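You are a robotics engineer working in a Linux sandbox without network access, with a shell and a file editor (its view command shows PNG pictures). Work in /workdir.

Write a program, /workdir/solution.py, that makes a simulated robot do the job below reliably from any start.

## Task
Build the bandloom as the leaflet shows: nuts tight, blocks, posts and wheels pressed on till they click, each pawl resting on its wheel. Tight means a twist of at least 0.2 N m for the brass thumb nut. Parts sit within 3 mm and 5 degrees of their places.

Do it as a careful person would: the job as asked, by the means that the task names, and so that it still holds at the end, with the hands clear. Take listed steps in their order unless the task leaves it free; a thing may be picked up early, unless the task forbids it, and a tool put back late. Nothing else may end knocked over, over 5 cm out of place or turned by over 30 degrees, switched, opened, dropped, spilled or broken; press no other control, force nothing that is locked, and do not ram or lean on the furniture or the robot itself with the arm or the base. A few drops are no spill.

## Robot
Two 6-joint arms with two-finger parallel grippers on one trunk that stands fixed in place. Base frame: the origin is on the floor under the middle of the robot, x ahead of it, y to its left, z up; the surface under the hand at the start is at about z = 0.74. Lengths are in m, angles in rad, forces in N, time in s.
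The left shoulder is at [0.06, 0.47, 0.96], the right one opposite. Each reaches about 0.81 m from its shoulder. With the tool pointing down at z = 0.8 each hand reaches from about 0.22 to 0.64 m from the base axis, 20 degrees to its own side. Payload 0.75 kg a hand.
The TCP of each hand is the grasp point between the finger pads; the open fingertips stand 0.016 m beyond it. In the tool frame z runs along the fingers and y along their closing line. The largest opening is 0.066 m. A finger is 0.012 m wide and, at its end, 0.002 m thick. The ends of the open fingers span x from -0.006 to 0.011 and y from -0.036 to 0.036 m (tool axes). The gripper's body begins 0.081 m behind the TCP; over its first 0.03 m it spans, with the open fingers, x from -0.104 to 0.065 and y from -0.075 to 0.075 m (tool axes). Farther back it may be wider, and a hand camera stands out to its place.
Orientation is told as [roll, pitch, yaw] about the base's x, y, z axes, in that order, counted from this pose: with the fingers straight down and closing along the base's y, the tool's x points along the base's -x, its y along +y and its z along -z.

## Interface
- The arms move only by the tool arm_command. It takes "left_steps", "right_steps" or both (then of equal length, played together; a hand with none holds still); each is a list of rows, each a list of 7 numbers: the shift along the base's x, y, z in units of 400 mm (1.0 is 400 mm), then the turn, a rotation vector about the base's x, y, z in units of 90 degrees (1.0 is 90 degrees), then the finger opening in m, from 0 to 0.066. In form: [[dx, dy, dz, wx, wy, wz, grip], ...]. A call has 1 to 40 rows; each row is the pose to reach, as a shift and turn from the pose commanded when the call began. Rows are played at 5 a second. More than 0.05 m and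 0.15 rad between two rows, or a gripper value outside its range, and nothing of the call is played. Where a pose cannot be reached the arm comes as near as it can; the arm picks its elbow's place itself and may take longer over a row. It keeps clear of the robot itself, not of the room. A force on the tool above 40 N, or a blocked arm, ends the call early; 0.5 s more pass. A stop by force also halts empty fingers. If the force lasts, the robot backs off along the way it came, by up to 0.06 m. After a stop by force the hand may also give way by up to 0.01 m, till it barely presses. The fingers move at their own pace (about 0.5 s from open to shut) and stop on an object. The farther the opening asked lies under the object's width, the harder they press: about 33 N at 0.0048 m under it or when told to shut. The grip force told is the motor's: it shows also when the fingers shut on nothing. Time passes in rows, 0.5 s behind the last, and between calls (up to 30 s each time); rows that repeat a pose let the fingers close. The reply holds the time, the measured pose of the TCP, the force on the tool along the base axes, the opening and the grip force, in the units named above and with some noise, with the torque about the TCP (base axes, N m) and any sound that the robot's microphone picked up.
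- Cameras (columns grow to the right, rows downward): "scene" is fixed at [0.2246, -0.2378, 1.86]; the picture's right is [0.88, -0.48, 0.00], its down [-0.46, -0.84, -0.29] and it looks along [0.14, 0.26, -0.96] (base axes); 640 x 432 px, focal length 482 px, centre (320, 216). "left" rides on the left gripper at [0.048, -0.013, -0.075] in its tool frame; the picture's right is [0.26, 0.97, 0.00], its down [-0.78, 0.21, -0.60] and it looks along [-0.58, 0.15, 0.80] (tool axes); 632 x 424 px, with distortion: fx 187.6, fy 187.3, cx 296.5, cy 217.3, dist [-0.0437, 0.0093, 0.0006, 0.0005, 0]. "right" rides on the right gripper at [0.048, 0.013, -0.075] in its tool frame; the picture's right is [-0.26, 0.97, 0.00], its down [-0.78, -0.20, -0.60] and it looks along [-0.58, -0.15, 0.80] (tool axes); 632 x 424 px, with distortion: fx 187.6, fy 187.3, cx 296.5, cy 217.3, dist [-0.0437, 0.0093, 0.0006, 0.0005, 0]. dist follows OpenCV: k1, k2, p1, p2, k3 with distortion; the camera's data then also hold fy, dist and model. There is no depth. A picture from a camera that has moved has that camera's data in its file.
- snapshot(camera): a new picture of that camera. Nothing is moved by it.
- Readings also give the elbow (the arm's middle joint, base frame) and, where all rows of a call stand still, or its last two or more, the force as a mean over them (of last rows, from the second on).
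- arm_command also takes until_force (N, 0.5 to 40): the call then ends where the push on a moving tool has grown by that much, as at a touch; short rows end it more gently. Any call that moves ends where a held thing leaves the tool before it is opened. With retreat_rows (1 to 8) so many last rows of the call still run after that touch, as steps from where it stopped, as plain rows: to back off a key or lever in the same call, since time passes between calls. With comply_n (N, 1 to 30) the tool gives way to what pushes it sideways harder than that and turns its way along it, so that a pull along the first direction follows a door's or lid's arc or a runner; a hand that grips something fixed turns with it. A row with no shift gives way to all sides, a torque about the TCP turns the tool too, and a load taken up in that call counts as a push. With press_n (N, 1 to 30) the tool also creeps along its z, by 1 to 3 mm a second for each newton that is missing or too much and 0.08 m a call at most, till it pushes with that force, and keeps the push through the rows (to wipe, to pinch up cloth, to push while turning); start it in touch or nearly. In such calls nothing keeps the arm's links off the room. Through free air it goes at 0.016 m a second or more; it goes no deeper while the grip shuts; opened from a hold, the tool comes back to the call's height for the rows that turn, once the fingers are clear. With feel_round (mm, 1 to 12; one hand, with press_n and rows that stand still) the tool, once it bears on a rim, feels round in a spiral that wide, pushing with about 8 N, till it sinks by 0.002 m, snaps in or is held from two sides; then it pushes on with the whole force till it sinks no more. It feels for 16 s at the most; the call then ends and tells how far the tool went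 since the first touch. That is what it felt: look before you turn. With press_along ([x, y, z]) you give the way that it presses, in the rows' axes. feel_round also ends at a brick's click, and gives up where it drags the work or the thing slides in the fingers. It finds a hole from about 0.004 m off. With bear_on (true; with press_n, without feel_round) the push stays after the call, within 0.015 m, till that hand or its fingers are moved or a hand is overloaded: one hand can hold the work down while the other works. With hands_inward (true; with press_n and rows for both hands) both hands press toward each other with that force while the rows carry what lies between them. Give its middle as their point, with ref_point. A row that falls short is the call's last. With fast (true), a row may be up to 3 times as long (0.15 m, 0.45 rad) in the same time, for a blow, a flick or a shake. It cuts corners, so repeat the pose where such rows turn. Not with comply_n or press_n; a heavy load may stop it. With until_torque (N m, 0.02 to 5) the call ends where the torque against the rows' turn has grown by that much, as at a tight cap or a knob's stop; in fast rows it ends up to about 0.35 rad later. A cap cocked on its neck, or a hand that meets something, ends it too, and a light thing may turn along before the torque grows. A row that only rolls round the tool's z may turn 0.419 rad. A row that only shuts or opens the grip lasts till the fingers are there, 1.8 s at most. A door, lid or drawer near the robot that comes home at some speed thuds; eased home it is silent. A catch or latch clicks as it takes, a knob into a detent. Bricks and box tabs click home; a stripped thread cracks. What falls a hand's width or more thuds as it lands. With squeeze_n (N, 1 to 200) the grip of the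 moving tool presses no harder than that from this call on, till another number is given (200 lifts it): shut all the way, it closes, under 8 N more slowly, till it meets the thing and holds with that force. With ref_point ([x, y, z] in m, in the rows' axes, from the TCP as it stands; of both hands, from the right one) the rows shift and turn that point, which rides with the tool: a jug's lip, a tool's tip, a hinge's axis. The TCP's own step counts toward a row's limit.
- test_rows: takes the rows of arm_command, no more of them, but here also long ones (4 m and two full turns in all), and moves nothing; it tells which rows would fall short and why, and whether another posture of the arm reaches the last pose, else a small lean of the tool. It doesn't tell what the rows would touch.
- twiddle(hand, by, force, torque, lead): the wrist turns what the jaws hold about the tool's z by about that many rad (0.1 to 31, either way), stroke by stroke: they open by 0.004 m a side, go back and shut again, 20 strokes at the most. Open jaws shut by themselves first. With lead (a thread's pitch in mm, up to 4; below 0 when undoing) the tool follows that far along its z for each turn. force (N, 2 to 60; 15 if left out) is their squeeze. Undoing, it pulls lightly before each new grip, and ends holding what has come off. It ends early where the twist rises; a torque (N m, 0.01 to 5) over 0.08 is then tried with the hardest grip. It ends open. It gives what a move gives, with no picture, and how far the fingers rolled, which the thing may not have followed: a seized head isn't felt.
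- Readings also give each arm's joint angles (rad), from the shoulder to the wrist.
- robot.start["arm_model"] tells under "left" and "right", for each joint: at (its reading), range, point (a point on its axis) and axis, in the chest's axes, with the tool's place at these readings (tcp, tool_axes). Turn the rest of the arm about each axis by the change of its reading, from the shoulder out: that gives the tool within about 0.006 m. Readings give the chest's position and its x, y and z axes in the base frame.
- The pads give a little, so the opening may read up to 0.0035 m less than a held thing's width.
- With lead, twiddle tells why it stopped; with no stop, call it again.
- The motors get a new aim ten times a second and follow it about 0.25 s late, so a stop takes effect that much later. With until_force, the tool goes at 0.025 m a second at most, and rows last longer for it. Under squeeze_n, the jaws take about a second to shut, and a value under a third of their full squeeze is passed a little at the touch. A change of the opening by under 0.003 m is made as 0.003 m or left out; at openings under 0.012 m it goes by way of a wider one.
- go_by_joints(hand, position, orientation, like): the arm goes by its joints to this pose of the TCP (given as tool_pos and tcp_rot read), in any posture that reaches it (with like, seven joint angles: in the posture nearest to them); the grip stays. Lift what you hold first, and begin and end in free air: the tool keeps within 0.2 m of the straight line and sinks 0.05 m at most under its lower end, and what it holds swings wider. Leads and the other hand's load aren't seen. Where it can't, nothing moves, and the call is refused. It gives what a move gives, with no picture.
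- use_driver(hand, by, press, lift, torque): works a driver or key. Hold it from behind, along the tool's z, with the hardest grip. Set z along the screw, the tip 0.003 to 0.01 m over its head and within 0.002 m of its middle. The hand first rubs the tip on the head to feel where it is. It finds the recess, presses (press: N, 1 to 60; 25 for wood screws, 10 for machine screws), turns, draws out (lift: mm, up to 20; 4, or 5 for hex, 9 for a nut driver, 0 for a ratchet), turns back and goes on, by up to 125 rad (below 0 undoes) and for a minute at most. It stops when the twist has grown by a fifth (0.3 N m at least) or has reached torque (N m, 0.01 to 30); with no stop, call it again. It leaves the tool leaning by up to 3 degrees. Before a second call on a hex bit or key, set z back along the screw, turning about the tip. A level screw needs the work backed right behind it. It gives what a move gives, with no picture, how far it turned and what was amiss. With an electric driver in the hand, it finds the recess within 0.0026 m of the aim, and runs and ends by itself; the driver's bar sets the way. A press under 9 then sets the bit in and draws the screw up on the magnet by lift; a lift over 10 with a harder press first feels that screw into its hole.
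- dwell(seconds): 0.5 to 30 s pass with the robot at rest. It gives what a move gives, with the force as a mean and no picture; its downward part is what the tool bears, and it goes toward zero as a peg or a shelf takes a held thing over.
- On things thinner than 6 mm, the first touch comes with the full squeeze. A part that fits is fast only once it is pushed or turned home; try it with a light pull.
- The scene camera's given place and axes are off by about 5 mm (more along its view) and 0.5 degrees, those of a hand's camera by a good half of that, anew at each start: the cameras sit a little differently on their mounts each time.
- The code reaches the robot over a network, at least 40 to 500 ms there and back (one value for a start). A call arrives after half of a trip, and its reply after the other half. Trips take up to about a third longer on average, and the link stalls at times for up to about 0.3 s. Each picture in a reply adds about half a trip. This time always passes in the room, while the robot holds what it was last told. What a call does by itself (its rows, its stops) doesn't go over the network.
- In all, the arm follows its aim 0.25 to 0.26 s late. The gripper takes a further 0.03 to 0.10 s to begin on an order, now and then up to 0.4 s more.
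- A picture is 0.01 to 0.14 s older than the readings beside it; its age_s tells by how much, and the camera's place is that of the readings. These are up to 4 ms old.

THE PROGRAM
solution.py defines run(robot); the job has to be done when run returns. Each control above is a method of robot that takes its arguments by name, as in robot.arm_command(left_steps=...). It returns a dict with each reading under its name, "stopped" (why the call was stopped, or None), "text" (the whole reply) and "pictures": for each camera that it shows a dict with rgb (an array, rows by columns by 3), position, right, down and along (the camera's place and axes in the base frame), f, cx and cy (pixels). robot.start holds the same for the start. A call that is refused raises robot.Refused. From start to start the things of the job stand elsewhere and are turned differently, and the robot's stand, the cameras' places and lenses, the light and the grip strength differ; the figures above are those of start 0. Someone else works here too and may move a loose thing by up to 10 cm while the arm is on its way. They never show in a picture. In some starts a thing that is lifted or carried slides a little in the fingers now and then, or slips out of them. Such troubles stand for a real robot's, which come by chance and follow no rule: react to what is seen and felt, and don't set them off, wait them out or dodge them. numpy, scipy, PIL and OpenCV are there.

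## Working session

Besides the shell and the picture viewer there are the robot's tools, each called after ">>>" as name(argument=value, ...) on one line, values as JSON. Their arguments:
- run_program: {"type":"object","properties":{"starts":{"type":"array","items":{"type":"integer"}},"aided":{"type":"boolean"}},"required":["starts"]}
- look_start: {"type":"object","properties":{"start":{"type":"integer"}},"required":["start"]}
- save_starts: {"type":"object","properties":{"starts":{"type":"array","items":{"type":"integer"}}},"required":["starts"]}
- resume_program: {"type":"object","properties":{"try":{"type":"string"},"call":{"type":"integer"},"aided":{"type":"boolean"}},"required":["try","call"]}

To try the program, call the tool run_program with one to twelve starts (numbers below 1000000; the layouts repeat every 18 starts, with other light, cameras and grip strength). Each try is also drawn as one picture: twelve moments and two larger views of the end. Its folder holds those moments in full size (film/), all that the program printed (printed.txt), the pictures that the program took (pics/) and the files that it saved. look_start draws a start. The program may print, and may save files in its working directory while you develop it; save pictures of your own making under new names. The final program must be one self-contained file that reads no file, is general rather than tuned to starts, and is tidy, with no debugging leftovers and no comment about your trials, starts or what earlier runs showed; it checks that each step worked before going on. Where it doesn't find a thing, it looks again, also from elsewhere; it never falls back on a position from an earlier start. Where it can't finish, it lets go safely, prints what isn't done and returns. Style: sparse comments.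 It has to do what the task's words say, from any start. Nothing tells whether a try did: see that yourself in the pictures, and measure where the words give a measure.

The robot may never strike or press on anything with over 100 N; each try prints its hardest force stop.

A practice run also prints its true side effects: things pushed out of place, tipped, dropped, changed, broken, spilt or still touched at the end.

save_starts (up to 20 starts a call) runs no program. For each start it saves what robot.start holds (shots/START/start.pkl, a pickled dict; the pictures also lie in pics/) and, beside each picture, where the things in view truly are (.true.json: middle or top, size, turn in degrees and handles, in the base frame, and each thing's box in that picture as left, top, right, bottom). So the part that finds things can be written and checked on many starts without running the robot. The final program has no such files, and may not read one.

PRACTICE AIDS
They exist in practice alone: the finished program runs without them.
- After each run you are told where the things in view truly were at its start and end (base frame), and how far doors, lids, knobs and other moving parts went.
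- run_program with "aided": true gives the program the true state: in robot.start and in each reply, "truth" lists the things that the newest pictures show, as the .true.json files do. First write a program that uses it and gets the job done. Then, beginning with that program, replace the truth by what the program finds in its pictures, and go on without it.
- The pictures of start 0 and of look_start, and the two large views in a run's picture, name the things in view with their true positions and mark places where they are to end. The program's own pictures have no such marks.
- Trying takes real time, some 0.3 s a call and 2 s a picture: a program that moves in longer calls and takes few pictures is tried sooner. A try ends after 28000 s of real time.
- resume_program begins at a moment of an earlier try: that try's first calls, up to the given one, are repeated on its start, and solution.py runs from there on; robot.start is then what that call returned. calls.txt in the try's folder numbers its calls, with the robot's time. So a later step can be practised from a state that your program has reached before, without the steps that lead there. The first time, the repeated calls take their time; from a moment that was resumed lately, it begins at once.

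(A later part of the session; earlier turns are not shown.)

```bash
cd /workdir; cat src/f_find.py src/g_room.py
```

```text
# ---------------------------------------------------------------- finding parts

CELL, LAYER = 0.003, 0.007


def level_at(things, xy):
    """The height of the table, the mat, the base or a flange on it at these places."""
    xy = np.asarray(xy)[..., :2]
    z = np.full(xy.shape[:-1], TABLE)
    for t in things:
        flange = t.kind in SIDES and not t.in_hand and t.T[2, 2] > 0.999 and t.T[2, 3] > MAT + 0.01
        if flange or t.kind in (SHEET, PLATE, BASE):
            p, (lo, hi) = (xy - t.T[:2, 3]) @ t.T[:2, :2], FLANGE if flange else (t.shape.lo[:2], t.shape.hi[:2])
            z = np.where(((p > lo) & (p < hi)).all(-1), np.maximum(t.T[2, 3] + 0.0096 * flange, z), z)
    return z


def overlap(a, b):
    """How deep two things reach into one another."""
    apart = norm(apply(a.T, a.shape.middle) - apply(b.T, b.shape.middle)) - a.shape.radius - b.shape.radius
    if apart > 0:
        return -apart
    a, b = sorted((a, b), key=lambda t: t.shape.radius)
    P = np.r_[a.shape.skin(0.004), [h.mean(0) for h in a.shape.hulls]]
    return -b.shape.distance(apply(inv(b.T) @ a.T, P)).min()


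def best_views(views, thing, things, count):
    """The views that show the thing largest and clearest, with weights."""
    P = thing.shape.skin(thing.shape.radius / 2)
    P = apply(thing.T, P[::len(P) // 12 + 1] * 0.7 + thing.kind.centre * 0.3)
    rays = [P - v.T[:3, 3] for v in views]
    worth = np.array([np.minimum(v.f[0] / np.linalg.norm(ray, axis=1), 1300) * (unit(ray) @ v.T[:3, 2] > 0.4) * (0.5 - unit(ray)[:, 2]) * v.open_to(P)
                      for v, ray in zip(views, rays)])
    order = np.argsort(-worth.mean(1))[:2 * count]
    worth = np.array([worth[i] * views[i].open_to(P, in_front(views[i], thing, things)) for i in order])
    worth = worth.mean(1) * (worth > 0).mean(1)
    keep = [i for i in np.argsort(-worth)[:count] if worth[i] > 0]
    return [views[order[i]] for i in keep], worth[keep] / (worth[keep].sum() + 1e-9)


@functools.cache
def attitudes(kind, leaning, spacing):
    """Poses in which the kind lies on the level 0 with its centre over the origin: firmly, or in any way."""
    ups = list(kind.ups if leaning else kind.ups[:max(kind.stands, 1)])
    for tilt in (0.33, 0.66) if leaning else ():
        for up, a in itertools.product(kind.ups, np.arange(0, 2 * PI, 0.35 / tilt)):
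            u = swing(EZ, up) @ expm([tilt * np.cos(a), tilt * np.sin(a), 0]) @ EZ
            if (kind.same[:, :3, :3] @ u @ np.transpose(ups)).max() < np.cos(0.25):
                ups.append(u)
    poses = []
    for u in ups:
        span = 2 * PI / np.sum(kind.same[:, :3, :3] @ u @ u > 0.9999)
        yaws = np.linspace(0, span, int(span * kind.shape.radius / spacing) + 1 if span > 1 else 1, endpoint=False)
        poses.append(kind.resting(u, yaws, np.zeros((len(yaws), 2)), 0.0))
    return np.concatenate(poses)


def rate(thing, views, things):
    """Notes how well the pictures bear out the thing's edges, from 0 to 1."""
    total, count = 0.0, 0.0
    for v in views:
        e = Edges(v, thing.shape, thing.T, in_front(v, thing, things), not thing.in_hand)
        if len(e) > 2:
            good = e.match(*e.place(thing.T)[1:3], 1.3)[2]
            total, count = total + good @ (1 + e.outline) / 2, count + np.sum(1 + e.outline) / 2
    thing.fit = total / (count + 8)
    return thing.fit


def orient(view, marks, scenery):
    """Fits a view that may be a centimetre off to the marks. Returns how well it fits; a long edge counts little more than a short one."""
    def samples():
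        edges = [(t, Edges(view, t.shape, t.T, in_front(view, t, scenery))) for t in marks]
        return [(e, *e.place(t.T)[:3], (1 + e.outline) / (np.bincount(e.line)[e.line] + 15)) for t, e in edges if len(e) > 2]

    start, shifts, options, shift = view.T, grid(*[np.arange(-5, 6) * 0.0025] * 3), [], np.zeros(3)
    scores = np.zeros(len(shifts))
    for _, P, _, n, w in samples():
        bins = np.round(np.arctan2(n[::3, 1], n[::3, 0]) * 12 / PI).astype(int) % 12
        scores += view.edge_map(3)[bins, view.cells(view.project(P[::3] - shifts[:, None]))] @ w[::3]
    for _ in range(4):
        view.T = moved(start, shift)
        adjust([(view, t) for t in marks], [[view]], spread((0.003, 0.01)), (4, 3, 2.5, 2, 1.5, 1.2), scenery)
        good, total = np.sum([(e.match(uv, n, 1.3)[2] @ w, w.sum()) for e, _, uv, n, w in samples()] + [(0, 1)], 0)
        options.append((good / total - (3 + 20 / total) * norm((view.T - start)[:3, 3]), view.T))
        scores[np.linalg.norm(shifts - shift, axis=1) < 0.004] = -np.inf
        shift = shifts[np.argmax(scores)]
    fit, view.T = max(options, key=lambda option: option[0])
    log('say', '  orient %.2f %.2f %.0f' % (options[0][0], fit, total), mm(diff(view.T, start)))  #dbg
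    return fit


def fitted(thing, T, views, things, prior, sigmas=(3, 2.5, 2, 2, 1.5, 1.2), shape=None):
    """A copy of the thing, fitted to the views from the pose T on."""
    trial, things = copy.copy(thing), [t for t in things if t is not thing]
    trial.T, trial.shape = T, shape or thing.shape
    adjust([(v, trial) for v in views], [[trial]], prior, sigmas, things)
    rate(trial, views, things)
    return trial


def fittest(things):
    return max(things, key=lambda t: t.fit)


def lengthwise(thing, views, things):
    """A long thing's pose, shifted along it to where its ends and notches fit best."""
    def score(T):
        total = 0.0
        for v, screen in zip(views, screens):
            e = Edges(v, thing.shape, T, screen, not thing.in_hand)
            if len(e) > 2:
                _, uv, n, G = e.place(T)
                total += (e.match(uv, n, 1.3)[2] - 0.35) @ (np.minimum(0.002 * abs(G @ T[:3, k]), 1) * (1 + e.outline) / 2)
        return total

    k, steps = np.argmax(thing.shape.hi - thing.shape.lo), np.arange(-9, 10) * 0.0015
    poses, screens = moved(thing.T, np.outer(steps, thing.T[:3, k])), [in_front(v, thing, things) for v in views]
    scores = np.array([score(T) for T in poses]) - (0.8 + 100 * abs(steps)) * (steps != 0)
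    log('say', '  lengthwise', mm(steps[np.argmax(scores)]), '%.1f %.1f' % (scores[9], scores.max()))  #dbg
    return poses[np.argmax(scores)]


def sharpen(thing, views, things, prior):
    """Fits a toothed part anew, with its teeth."""
    for _ in range(2 if thing.kind.fine else 0):
        best = fittest(fitted(thing, T, views, things, prior, (3, 2.5, 2, 1.5, 1.2, 1), thing.kind.fine) for T in thing.T @ PHASES)
        thing.T, thing.fit = thing.kind.nearest(best.T, thing.T), best.fit


def refine(thing, views, things):
    found = fitted(thing, thing.T, views, things, spread((0.004, min(0.2, 0.008 / thing.shape.radius))))
    thing.T, thing.fit = found.T, found.fit
    return thing


def alike(kind, A, B, tolerance):
    return abs(apply(kind.nearest(A, B), kind.shape.corners) - apply(B, kind.shape.corners)).max() < tolerance


def seek(kind, poses, shifts, views, things, tries=4, worth=lambda thing: thing.fit):
    """The best fitting thing among these poses, all near one place, and shifts of them."""
    views, weights = best_views(views, Thing(kind, poses[0]), things, 5)
    if not views:
        return None
    scores = sum(w * edge_scores(v, kind.shape, poses, shifts, 2, 40 + int(250 * kind.shape.radius)) for v, w in zip(views, weights))
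    tried, found = [], []
    for i in np.argsort(-scores.max(1))[:12 * tries]:
        T = moved(poses[i], shifts[np.argmax(scores[i])])
        if len(found) < tries and not any(alike(kind, T, U, 0.006) for U in tried):
            found.append(refine(Thing(kind, T), views, things))
            tried += [T, found[-1].T]
    return max(found, key=worth)


def seek_near(thing, views, things):
    """A list with the thing in it, if the views show it shifted or tilted a little, a pawl swung round, or a nut overturned."""
    def worth(found):
        return found.fit - 50 * max(strain(found, things) - 0.003, 0)

    kind, rng = thing.kind, np.random.default_rng(0)
    x = rng.normal(0, np.repeat([0.007 + kind.shape.radius / 8, min(0.25, 0.015 / kind.shape.radius)], 3), (2500, 6))
    x[:, 5] *= 8 if kind is PAWL else 1
    x *= rng.random(x.shape) < np.linspace(0, 0.7, len(x))[:, None]
    poses = thing.T @ nudged(np.eye(4), np.r_[x[:1], x[x.any(1)]])
    if kind is NUT:
        poses = np.r_[poses, poses @ turn(EX, PI)]
    found = seek(kind, poses, box_of(0.003, 0.003, (-0.003, 0, 0.003)), views, things, 8, worth)
    log('say', '  near', found and '%.2f %.2f' % (found.fit, worth(found)), found and mm(diff(found.T, thing.T), 0))  #dbg
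    return [found] if found and worth(found) > 0.5 else []


def box_of(reach, step, heights=(0,)):
    across = np.arange(-reach, reach + step / 2, step)
    return grid(across, across, heights)


def rested(kind, T, things):
    """The pose near T in which the thing lies lowest on the table, the mat and the base."""
    centre, P = apply(T, kind.centre), apply(T, kind.shape.skin(kind.shape.radius / 8))
    P = P[P[:, 2] < P[:, 2].min() + 0.02]
    A = np.c_[np.ones(len(P)), (P - centre)[:, 1], (centre - P)[:, 0]]
    rise, a, b = linprog((1, 0, 0), -A, P[:, 2] - level_at(things, P), bounds=[(None, None)] + [(-0.3, 0.3)] * 2).x
    return nudged(pose(p=centre), np.array([0, 0, rise, a, b, 0])) @ pose(p=-centre) @ T


def grey_of(view, things):
    """The mat's tones in this view, or as its camera last saw them."""
    mat, eye = things[0], view.arm or view
    P = apply(mat.T, grid(np.arange(-8, 9), np.arange(-21, 22), [0]) * 0.02)
    P = P[view.open_to(P, [t.solid for t in things[1:]]) & (unit(P - view.T[:3, 3]) @ view.T[:3, 2] > 0.4)]
    if len(P) > 20:
        eye.grey = np.median(tones(sample(view.rgb, view.project(P))), 0)
    return getattr(eye, 'grey', np.array([0, 0, 4.7]))


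def colours(tone):
    """Two maps from tones that are relative to the mat's: red less yellow, and black."""
    warmth, green, light = np.moveaxis(tone, -1, 0)
    rose = green - 0.36 * warmth
    red = np.minimum(rose / 0.09 + 2.8 * (warmth - 0.45).clip(0), (warmth + 0.5 * light - 0.17) / 0.28)
    yellow = np.minimum(-rose / 0.09 - 0.35, (warmth - 0.33) / 0.22)
    return np.dstack([red.clip(0, 1) - yellow.clip(0, 1), (-light - warmth.clip(0)).clip(-1, 1)])


class Relief:
    """What the views agree on at each height over a part of the table: level edges (two layers), redness and darkness."""

    def __init__(self, views, things, lo, hi, top=0.09):
        self.lo, self.things = np.array(lo), things
        self.size = X, Y = (np.ceil((hi - self.lo) / (4 * CELL)) * 4).astype(int)
        ground = np.float32(grid(np.arange(X), np.arange(Y), [0]) * CELL + np.r_[lo, 0]).reshape(X, Y, 3)
        level = np.float32(level_at(things, ground))
        ground = cv2.resize(ground, (Y // 4, X // 4), interpolation=cv2.INTER_AREA)
        sums = np.zeros((int(top / LAYER) + 1, 5, X, Y), np.float32)
        for v in views:
            picture = cv2.GaussianBlur(v.rgb.astype(np.float32), (0, 0), 0.8)
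            hues, picture = colours(tones(picture) - grey_of(v, things)), np.sqrt(picture + 12) * 16
            for k, layer in enumerate(sums):
                ground[..., 2] = MAT + k * LAYER
                ray, (uv, flow) = ground - v.T[:3, 3], v.flow(ground.astype(float))
                far = np.linalg.norm(ray, axis=-1)
                w = v.open_to(ground.reshape(-1, 3)).reshape(far.shape) * (ray @ v.T[:3, 2] > 0.4 * far)
                w = w * np.minimum(v.f[0] / far, 900) * (ray[..., 2] / far) ** 2
                uv, flow, w = (cv2.resize(np.float32(x), (Y, X)) for x in (uv, flow[..., 2, :], w))
                uv += flow * (level - np.float32(MAT))[..., None]
                seen, hue = (cv2.remap(np.float32(x), uv, None, cv2.INTER_LINEAR) for x in (picture, hues))
                gx, gy = cv2.Sobel(seen, -1, 0, 1, scale=1 / 8), cv2.Sobel(seen, -1, 1, 0, scale=1 / 8)
                a, b, c = (cv2.transform(x, np.full((1, 3), 1 / 3)) for x in (gx * gx, gy * gy, gx * gy))
                s = w * strength(0.6 * np.sqrt(a + b)) / (a + b + 1e-6)
                layer += [(b - a) * s, -2 * c * s, w * hue[..., 0], w * hue[..., 1], w]
        self.maps = sums[:, :4] / (sums[:, 4:] + 100)
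        for layer in self.maps:
            layer[:2] = [cv2.GaussianBlur(x, (0, 0), 0.6) - cv2.blur(x, (13, 13)) for x in layer[:2]]
        for t in things:
            self.erase(t)

    def cells(self, P):
        return np.round(np.c_[P[:, :2] - self.lo, P[:, 2] - level_at(self.things, P)] / (CELL, CELL, LAYER)).astype(int)

    def erase(self, thing):
        """Takes a known thing's edges and colour out of the maps."""
        c = (self.cells(apply(thing.T, thing.shape.P))[:, None] + grid(*[(-1, 0, 1)] * 3)).reshape(-1, 3)
        x, y, z = c[((c >= 0) & (c < np.r_[self.size, len(self.maps)])).all(1)].T
        self.maps[z, :2, x, y] *= 0.2
        if thing.kind in KINDS + [LEAFLET]:
            mask = np.zeros(self.size, np.uint8)
            for hull in thing.shape.hulls:
                cv2.fillConvexPoly(mask, cv2.convexHull(np.int32(self.cells(apply(thing.T, hull))[:, 1::-1])), 1)
            self.maps[:max(z, default=0) + 2, 0 if thing.kind is LEAFLET else 2:] *= 1 - cv2.dilate(mask, np.ones((3, 3)))

    def taps(self, kind, T, tint=1):
        """Where the maps should show the kind at the pose T: rows of x, y, height, map and weight."""
        s, (colour, weight, _) = kind.shape, LOOKS[kind]
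        P, t = apply(T, s.P), s.T @ T[:3, :3].T
        total = np.cumsum(s.length * s.exposed * (abs(t[:, 2]) < 0.4) * np.where(np.maximum(s.N1 @ T[2, :3], s.N2 @ T[2, :3]) > 0.3, 1, 0.3))
        n = 24 + int(300 * s.radius)
        i = np.searchsorted(total, (np.arange(n) + 0.5) / n * total[-1])
        rows = [np.c_[P[i], np.full(n, k), w / n] for k, w in enumerate((t[i, 0] ** 2 - t[i, 1] ** 2, 2 * t[i, 0] * t[i, 1]))]
        Q = apply(T, s.skin(min(0.004, s.radius / 6)))
        Q = Q[np.argsort(-Q[:, 2])]
        spot, first = np.unique(np.round(Q[:, :2] / CELL), axis=0, return_index=True)
        around = (spot[:, None] + 2 * np.array([(1, 0), (-1, 0), (0, 1), (0, -1)])).reshape(-1, 2)
        around = around[~np.isin(around @ (1000, 1), spot @ (1000, 1))]
        for R, w in ((Q[first] * (1, 1, 0.8), tint * weight), (np.c_[around * CELL, np.full(len(around), 0.005)], -0.5 * tint * weight)):
            R = R[np.linspace(0, len(R) - 1, n).astype(int)]
            rows.append(np.c_[R, np.full(n, colour), np.full(n, w / n)])
        return np.concatenate(rows)

    def support(self, thing):
        """How well the maps bear the thing out."""
        origin = thing.centre * (1, 1, 0) + level_at(self.things, thing.centre) * EZ
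        rows = self.taps(thing.kind, moved(thing.T, -origin))
        x, y, z = np.round((rows[:, :3] + np.r_[origin[:2] - self.lo, 0]) / (CELL, CELL, LAYER)).astype(int).clip(0, np.r_[self.size, len(self.maps)] - 1).T
        return self.maps[z, rows[:, 3].astype(int), x, y] @ rows[:, 4]

    def places(self, kind, count, tint=1):
        """The poses of firm rest at which the maps show the kind best."""
        poses, (X, Y), n = attitudes(kind, False, 0.007), self.size, int(1.3 * kind.shape.radius / CELL) + 4
        maps = np.pad(self.maps, ((0, 0), (0, 0), (n, n), (n, n)))
        best, which = np.full((X, Y), -1, np.float32), np.zeros((X, Y), int)
        for k, T in enumerate(poses):
            score, rows = np.zeros((X, Y), np.float32), self.taps(kind, T, tint)
            for (x, y, z, m), w in zip(np.round(rows[:, :4] / (CELL, CELL, LAYER, 1)).astype(int), rows[:, 4]):
                score = cv2.scaleAdd(maps[min(z, len(maps) - 1), m, n + x:n + x + X, n + y:n + y + Y], w, score)
            which[score > best], best = k, np.maximum(best, score)
        for _ in range(count):
            i, j = best_of(best)
            xy = self.lo + CELL * np.array([i, j])
            yield moved(poses[which[i, j]], np.r_[xy, level_at(self.things, xy)]), best[i, j]
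            best[max(i - 4, 0):i + 5, max(j - 4, 0):j + 5] = -1


def variants(kind, T, things, leaning):
    """Poses and shifts to try for a thing that lies about at T."""
    centre = apply(T, kind.centre)
    if kind.shape.radius < 0.06:
        poses = moved(attitudes(kind, leaning, 0.005), centre * (1, 1, 0) + level_at(things, centre) * EZ)
        return poses, box_of(0.007, 0.0035, (-0.006, 0, 0.005, 0.01) if leaning else (-0.005, 0, 0.005))
    middle = pose(p=apply(T, kind.shape.middle))
    turns = turn(EZ, grid((0, PI) if len(kind.same) == 1 else (0,), (0, -0.025, 0.025)).sum(1))
    poses = [rested(kind, U, things) for U in middle @ turns @ inv(middle) @ T]
    rolls = expm(np.multiply.outer((0, -0.07, 0.07) + (-0.15, 0.15) * leaning, T[:3, 0]))
    poses = np.concatenate([pose(rolls @ U[:3, :3], U[:3, 3]) for U in poses])
    return poses, grid(np.arange(-3, 4) * 0.004, np.arange(-4, 5) * 0.003, (-0.004, 0, 0.004)) @ turn(EZ, heading(T[:3, 0]))[:3, :3].T


def strain(thing, things):
    """How far the thing floats, or reaches into others."""
    P = apply(thing.T, thing.shape.skin(max(0.004, thing.shape.radius / 12)))
    depths = [overlap(thing, t) + 0.01 * (t.kind is thing.kind and norm(t.centre - thing.centre) < 0.008) for t in things if t is not thing and t.kind is not SHEET]
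    return abs(max([(level_at(things, P) - P[:, 2]).max()] + depths))


def find(kinds, views, things, lo, hi, doubt=0.3, duds=()):
    """Adds to the things those of these kinds that they lack, as far as the views show them between two corners.

    duds are places where a find has come to nothing before.
    """
    def lacking(kind):
        return kind.count - sum(t.kind is kind for t in things)

    def judge(thing):
        clash = max(overlap(thing, t) for t in things if t.kind in KINDS) > 0.0035
        clash += 0.1 * sum(norm(thing.centre - p) < 0.012 for p in duds)
        thing.merit = thing.fit + relief.support(thing) - 30 * max(strain(thing, things) - 0.0025, 0) - clash - LOOKS[thing.kind][2]
        log('option', thing.kind.name, thing.T, thing.fit, relief.support(thing), thing.merit)  #dbg
        return thing

    def accept(least):
        while options and max(t.merit for t in options) > least:
            thing = max(options, key=lambda t: t.merit)
            options.remove(thing)
            if lacking(thing.kind) > 0 and judge(thing).merit > least:
                things.append(thing)
                relief.erase(thing)

    relief, tried = Relief(views, things, lo, hi), set()
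    holders = [(kind, (things[0].T @ T).reshape(-1, 4, 4)) for kind in kinds for T in HOLDERS.get(kind, ()) if lacking(kind) > 0]
    options = [seek(kind, T, box_of(0.003 * (1 + 4 * (kind.shape.radius > 0.06)), 0.003), views, things, len(T))
               for kind, T in holders if ((lo < T[0, :2, 3]) & (hi > T[0, :2, 3])).all()]
    options = [judge(t) for t in options if t]
    accept(0)
    for leaning, extra, tint, least in ((False, 2, 1, 0.1), (True, 2, 1, 0), (True, 5, 1, -0.1), (True, 5, 0.15, -0.3))[:2 + 2 * (doubt > 0)]:
        for group in ((HEDDLE, BEAM, BRACE, PLAIN, EARED), (WHEEL, NUT, BOBBIN), (POST, BLOCK, PAWL)):
            for kind in (k for k in group if k in kinds and lacking(k) > 0):
                for T, _ in relief.places(kind, lacking(kind) + extra * (1 + kind.round), tint):
                    key = (kind, leaning) + tuple(T.round(4).ravel())
                    thing = key not in tried and seek(kind, *variants(kind, T, things, leaning), views, things, 2 + leaning)
                    tried.add(key)
                    if thing and kind in SIDES:
                        thing = fittest(refine(Thing(side, thing.T), best_views(views, thing, things, 6)[0], things) for side in SIDES)
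                    options += [judge(thing)] if thing else []
            accept(max(least, -doubt))


# ---------------------------------------------------------------- room to move

TURRET = [(115, 830), (115, 875), (85, 875), (85, 1020)]
TRUNK = Shape().block((0.0, 175), (-600, 600), (TABLE / MM, 830)).lathe(TURRET, at_mm(60, 470)).lathe(TURRET, at_mm(60, -470)).done()


@functools.cache
def tiles(shape):
    """The shape's surface points sorted into small patches: where each begins, its middle and its radius."""
    P = shape.skin(0.003 if shape.radius < 0.17 else 0.006 if shape.radius < 0.21 else 0.02).astype(np.float32)
    which = np.unique(np.floor(P / max(0.03, shape.radius / 5)), axis=0, return_inverse=True)[1].ravel()
    P, first = P[np.argsort(which)], np.cumsum(np.r_[0, np.bincount(which)])
    lo, hi = np.minimum.reduceat(P, first[:-1]), np.maximum.reduceat(P, first[:-1])
    return P, first, (lo + hi) / 2, np.linalg.norm(hi - lo, axis=1) / 2


class Room:
    """The table, the things on it and any other solids, as obstacles; nothing is to go below the floor."""

    def __init__(self, things, solids=(), floor=TABLE):
        self.things, self.floor, self.patches = things, floor, []
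        solids = [t.solid for t in things if t.kind is not SHEET] + list(solids) + [(TRUNK, np.eye(4))]
        for shape, T in solids:
            P, first = apply(np.float32(T), tiles(shape)[0]), tiles(shape)[1].tolist()
            self.patches += [P[i:j] for i, j in zip(first, first[1:])]
        self.middles = np.concatenate([apply(T, tiles(shape)[2]) for shape, T in solids])
        self.radii = np.concatenate([tiles(shape)[3] for shape, _ in solids])

    def clearance(self, solids, cap=0.02, ground=True):
        """The least distance of the (shape, pose) pairs from the obstacles, if it is under the cap."""
        for shape, T in solids:
            P = apply(T, shape.corners)
            if ground and P[:, 2].min() < self.floor + 0.03 + cap:
                cap = min(cap, (P[:, 2] - level_at(self.things, P).clip(self.floor)).min())
            M = (self.middles - T[:3, 3]) @ T[:3, :3]
            near = np.flatnonzero(np.maximum(shape.lo - M, M - shape.hi).max(1) < self.radii + cap)
            near = near[shape.distance(M[near]) < self.radii[near] + cap] if len(near) > 4 else near
            if len(near) and cap > 0:
                cap = min(cap, float(shape.distance((np.concatenate([self.patches[i] for i in near]) - T[:3, 3]) @ T[:3, :3]).min()))
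        return cap


def lowest(solids):
    return min(apply(T, shape.corners)[:, 2].min() for shape, T in solids)


def raised(arm, q, height):
    """Joint angles near q with the hand and what it holds at least so high."""
    T = arm.tool(q)
    rise = max(0.0, height - lowest(arm.solids(q)))
    inward = unit((arm.shoulder - T[:3, 3]) * (1, 1, 0))
    options = arm.joints(moved(T, rise * EZ + np.arange(12)[:, None] * 0.01 * inward))
    options = options[(slack(options) > 0) & (abs(options - q).max(1) < 1.2)]
    return options[0] if len(options) else q - 2.2 * rise * np.eye(6)[1]


def route(arm, goal, room):
    """Joint waypoints to the goal that keep clear of the room and carry nothing beyond the table's edge, or None."""
    def length(a, b):
        return abs(b - a) @ (0.6, 0.6, 0.5, 0.15, 0.25, 0.15)

    def clear(a, b):
        for s in np.random.default_rng(0).permutation(np.linspace(0, 1, int(length(a, b) / 0.02) + 2)):
            q = a + s * (b - a)
            solids, here = arm.solids(q), arm.tool(q)[:3, 3]
            need = min([margin] + [c + 0.25 * norm(here - p) for c, p in ends])
            if room.clearance(solids[:-1], need) < need or (arm.held and here[0] < edge):
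                return False
        return True

    def shortened(path):
        if len(path) < 3:
            return path
        i = next((i for i in range(len(path) - 1, 1, -1) if clear(path[0], path[i])), 1)
        return path[:1] + shortened(path[i:])

    def way_out(q):
        """Where it is tight, the hand first draws straight back."""
        path, gaps = [q], [room.clearance(arm.solids(q)[:-1])]
        for back in arm.joints(arm.tool(q) @ pose(p=np.outer((0.02, 0.04, 0.06), -EZ))):
            gap = room.clearance(arm.solids(back)[:-1])
            if gaps[-1] > 0.007 + 0.002 * len(path) or gap < 0.7 * gaps[0] or slack(back) < 0 or length(back, path[-1]) > 0.15:
                break
            path, gaps = path + [back], gaps + [gap]
        ends.extend((min(gap, 0.7 * gap) - 0.001, arm.tool(q)[:3, 3]) for q, gap in zip(path, gaps))
        return path

    if slack(goal) < 0 or room.clearance(arm.solids(goal)[:-1]) < 0:
        return None
    ends = []
    first, last = way_out(arm.q), way_out(goal)
    edge = min([room.things[0].T[0, 3] - 0.19] + [p[0] - 0.04 for _, p in ends])
    for margin, height in itertools.product((0.015, 0.01), (0, 0.8, 0.84, 0.88, 0.92)):
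        a, b = (raised(arm, q, height) for q in (first[-1], last[-1]))
        path = [first[-1], a] + [raised(arm, a + (b - a) * s, height) for s in (0.33, 0.67) if height] + [b, last[-1]]
        if all(map(clear, path, path[1:])):
            return shortened(first + path[1:-1] + last[::-1])[1:]
    rng, trees = np.random.default_rng(1), [[path[:i + 1] for i in range(len(path))] for path in (first, last)]
    for attempt in range(1200):
        own, far = trees[attempt % 2], trees[1 - attempt % 2]
        path = own[int(len(own) * rng.random() ** 0.5)]
        T = arm.tool(path[-1])
        step = rng.normal(0, (0.03, 0.03, 0.02, 0.1, 0.1, 0.1)) + np.r_[rng.exponential(0.025) * EZ - rng.exponential(0.025) * T[:3, 2], 0, 0, 0]
        q = arm.joints(nudged(T, step * rng.random())) if rng.random() < 0.6 else path[-1] + (far[0][0] - path[-1]) * rng.exponential(0.25, 6)
        if slack(q) > 0 and length(q, path[-1]) < 0.6 and clear(path[-1], q):
            own.append(path + [q])
            link = min(far, key=lambda other: length(other[-1], q))
            if clear(q, link[-1]):
                return shortened((own[-1] + link[::-1])[::1 - 2 * (attempt % 2)])[1:]
    return None
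```

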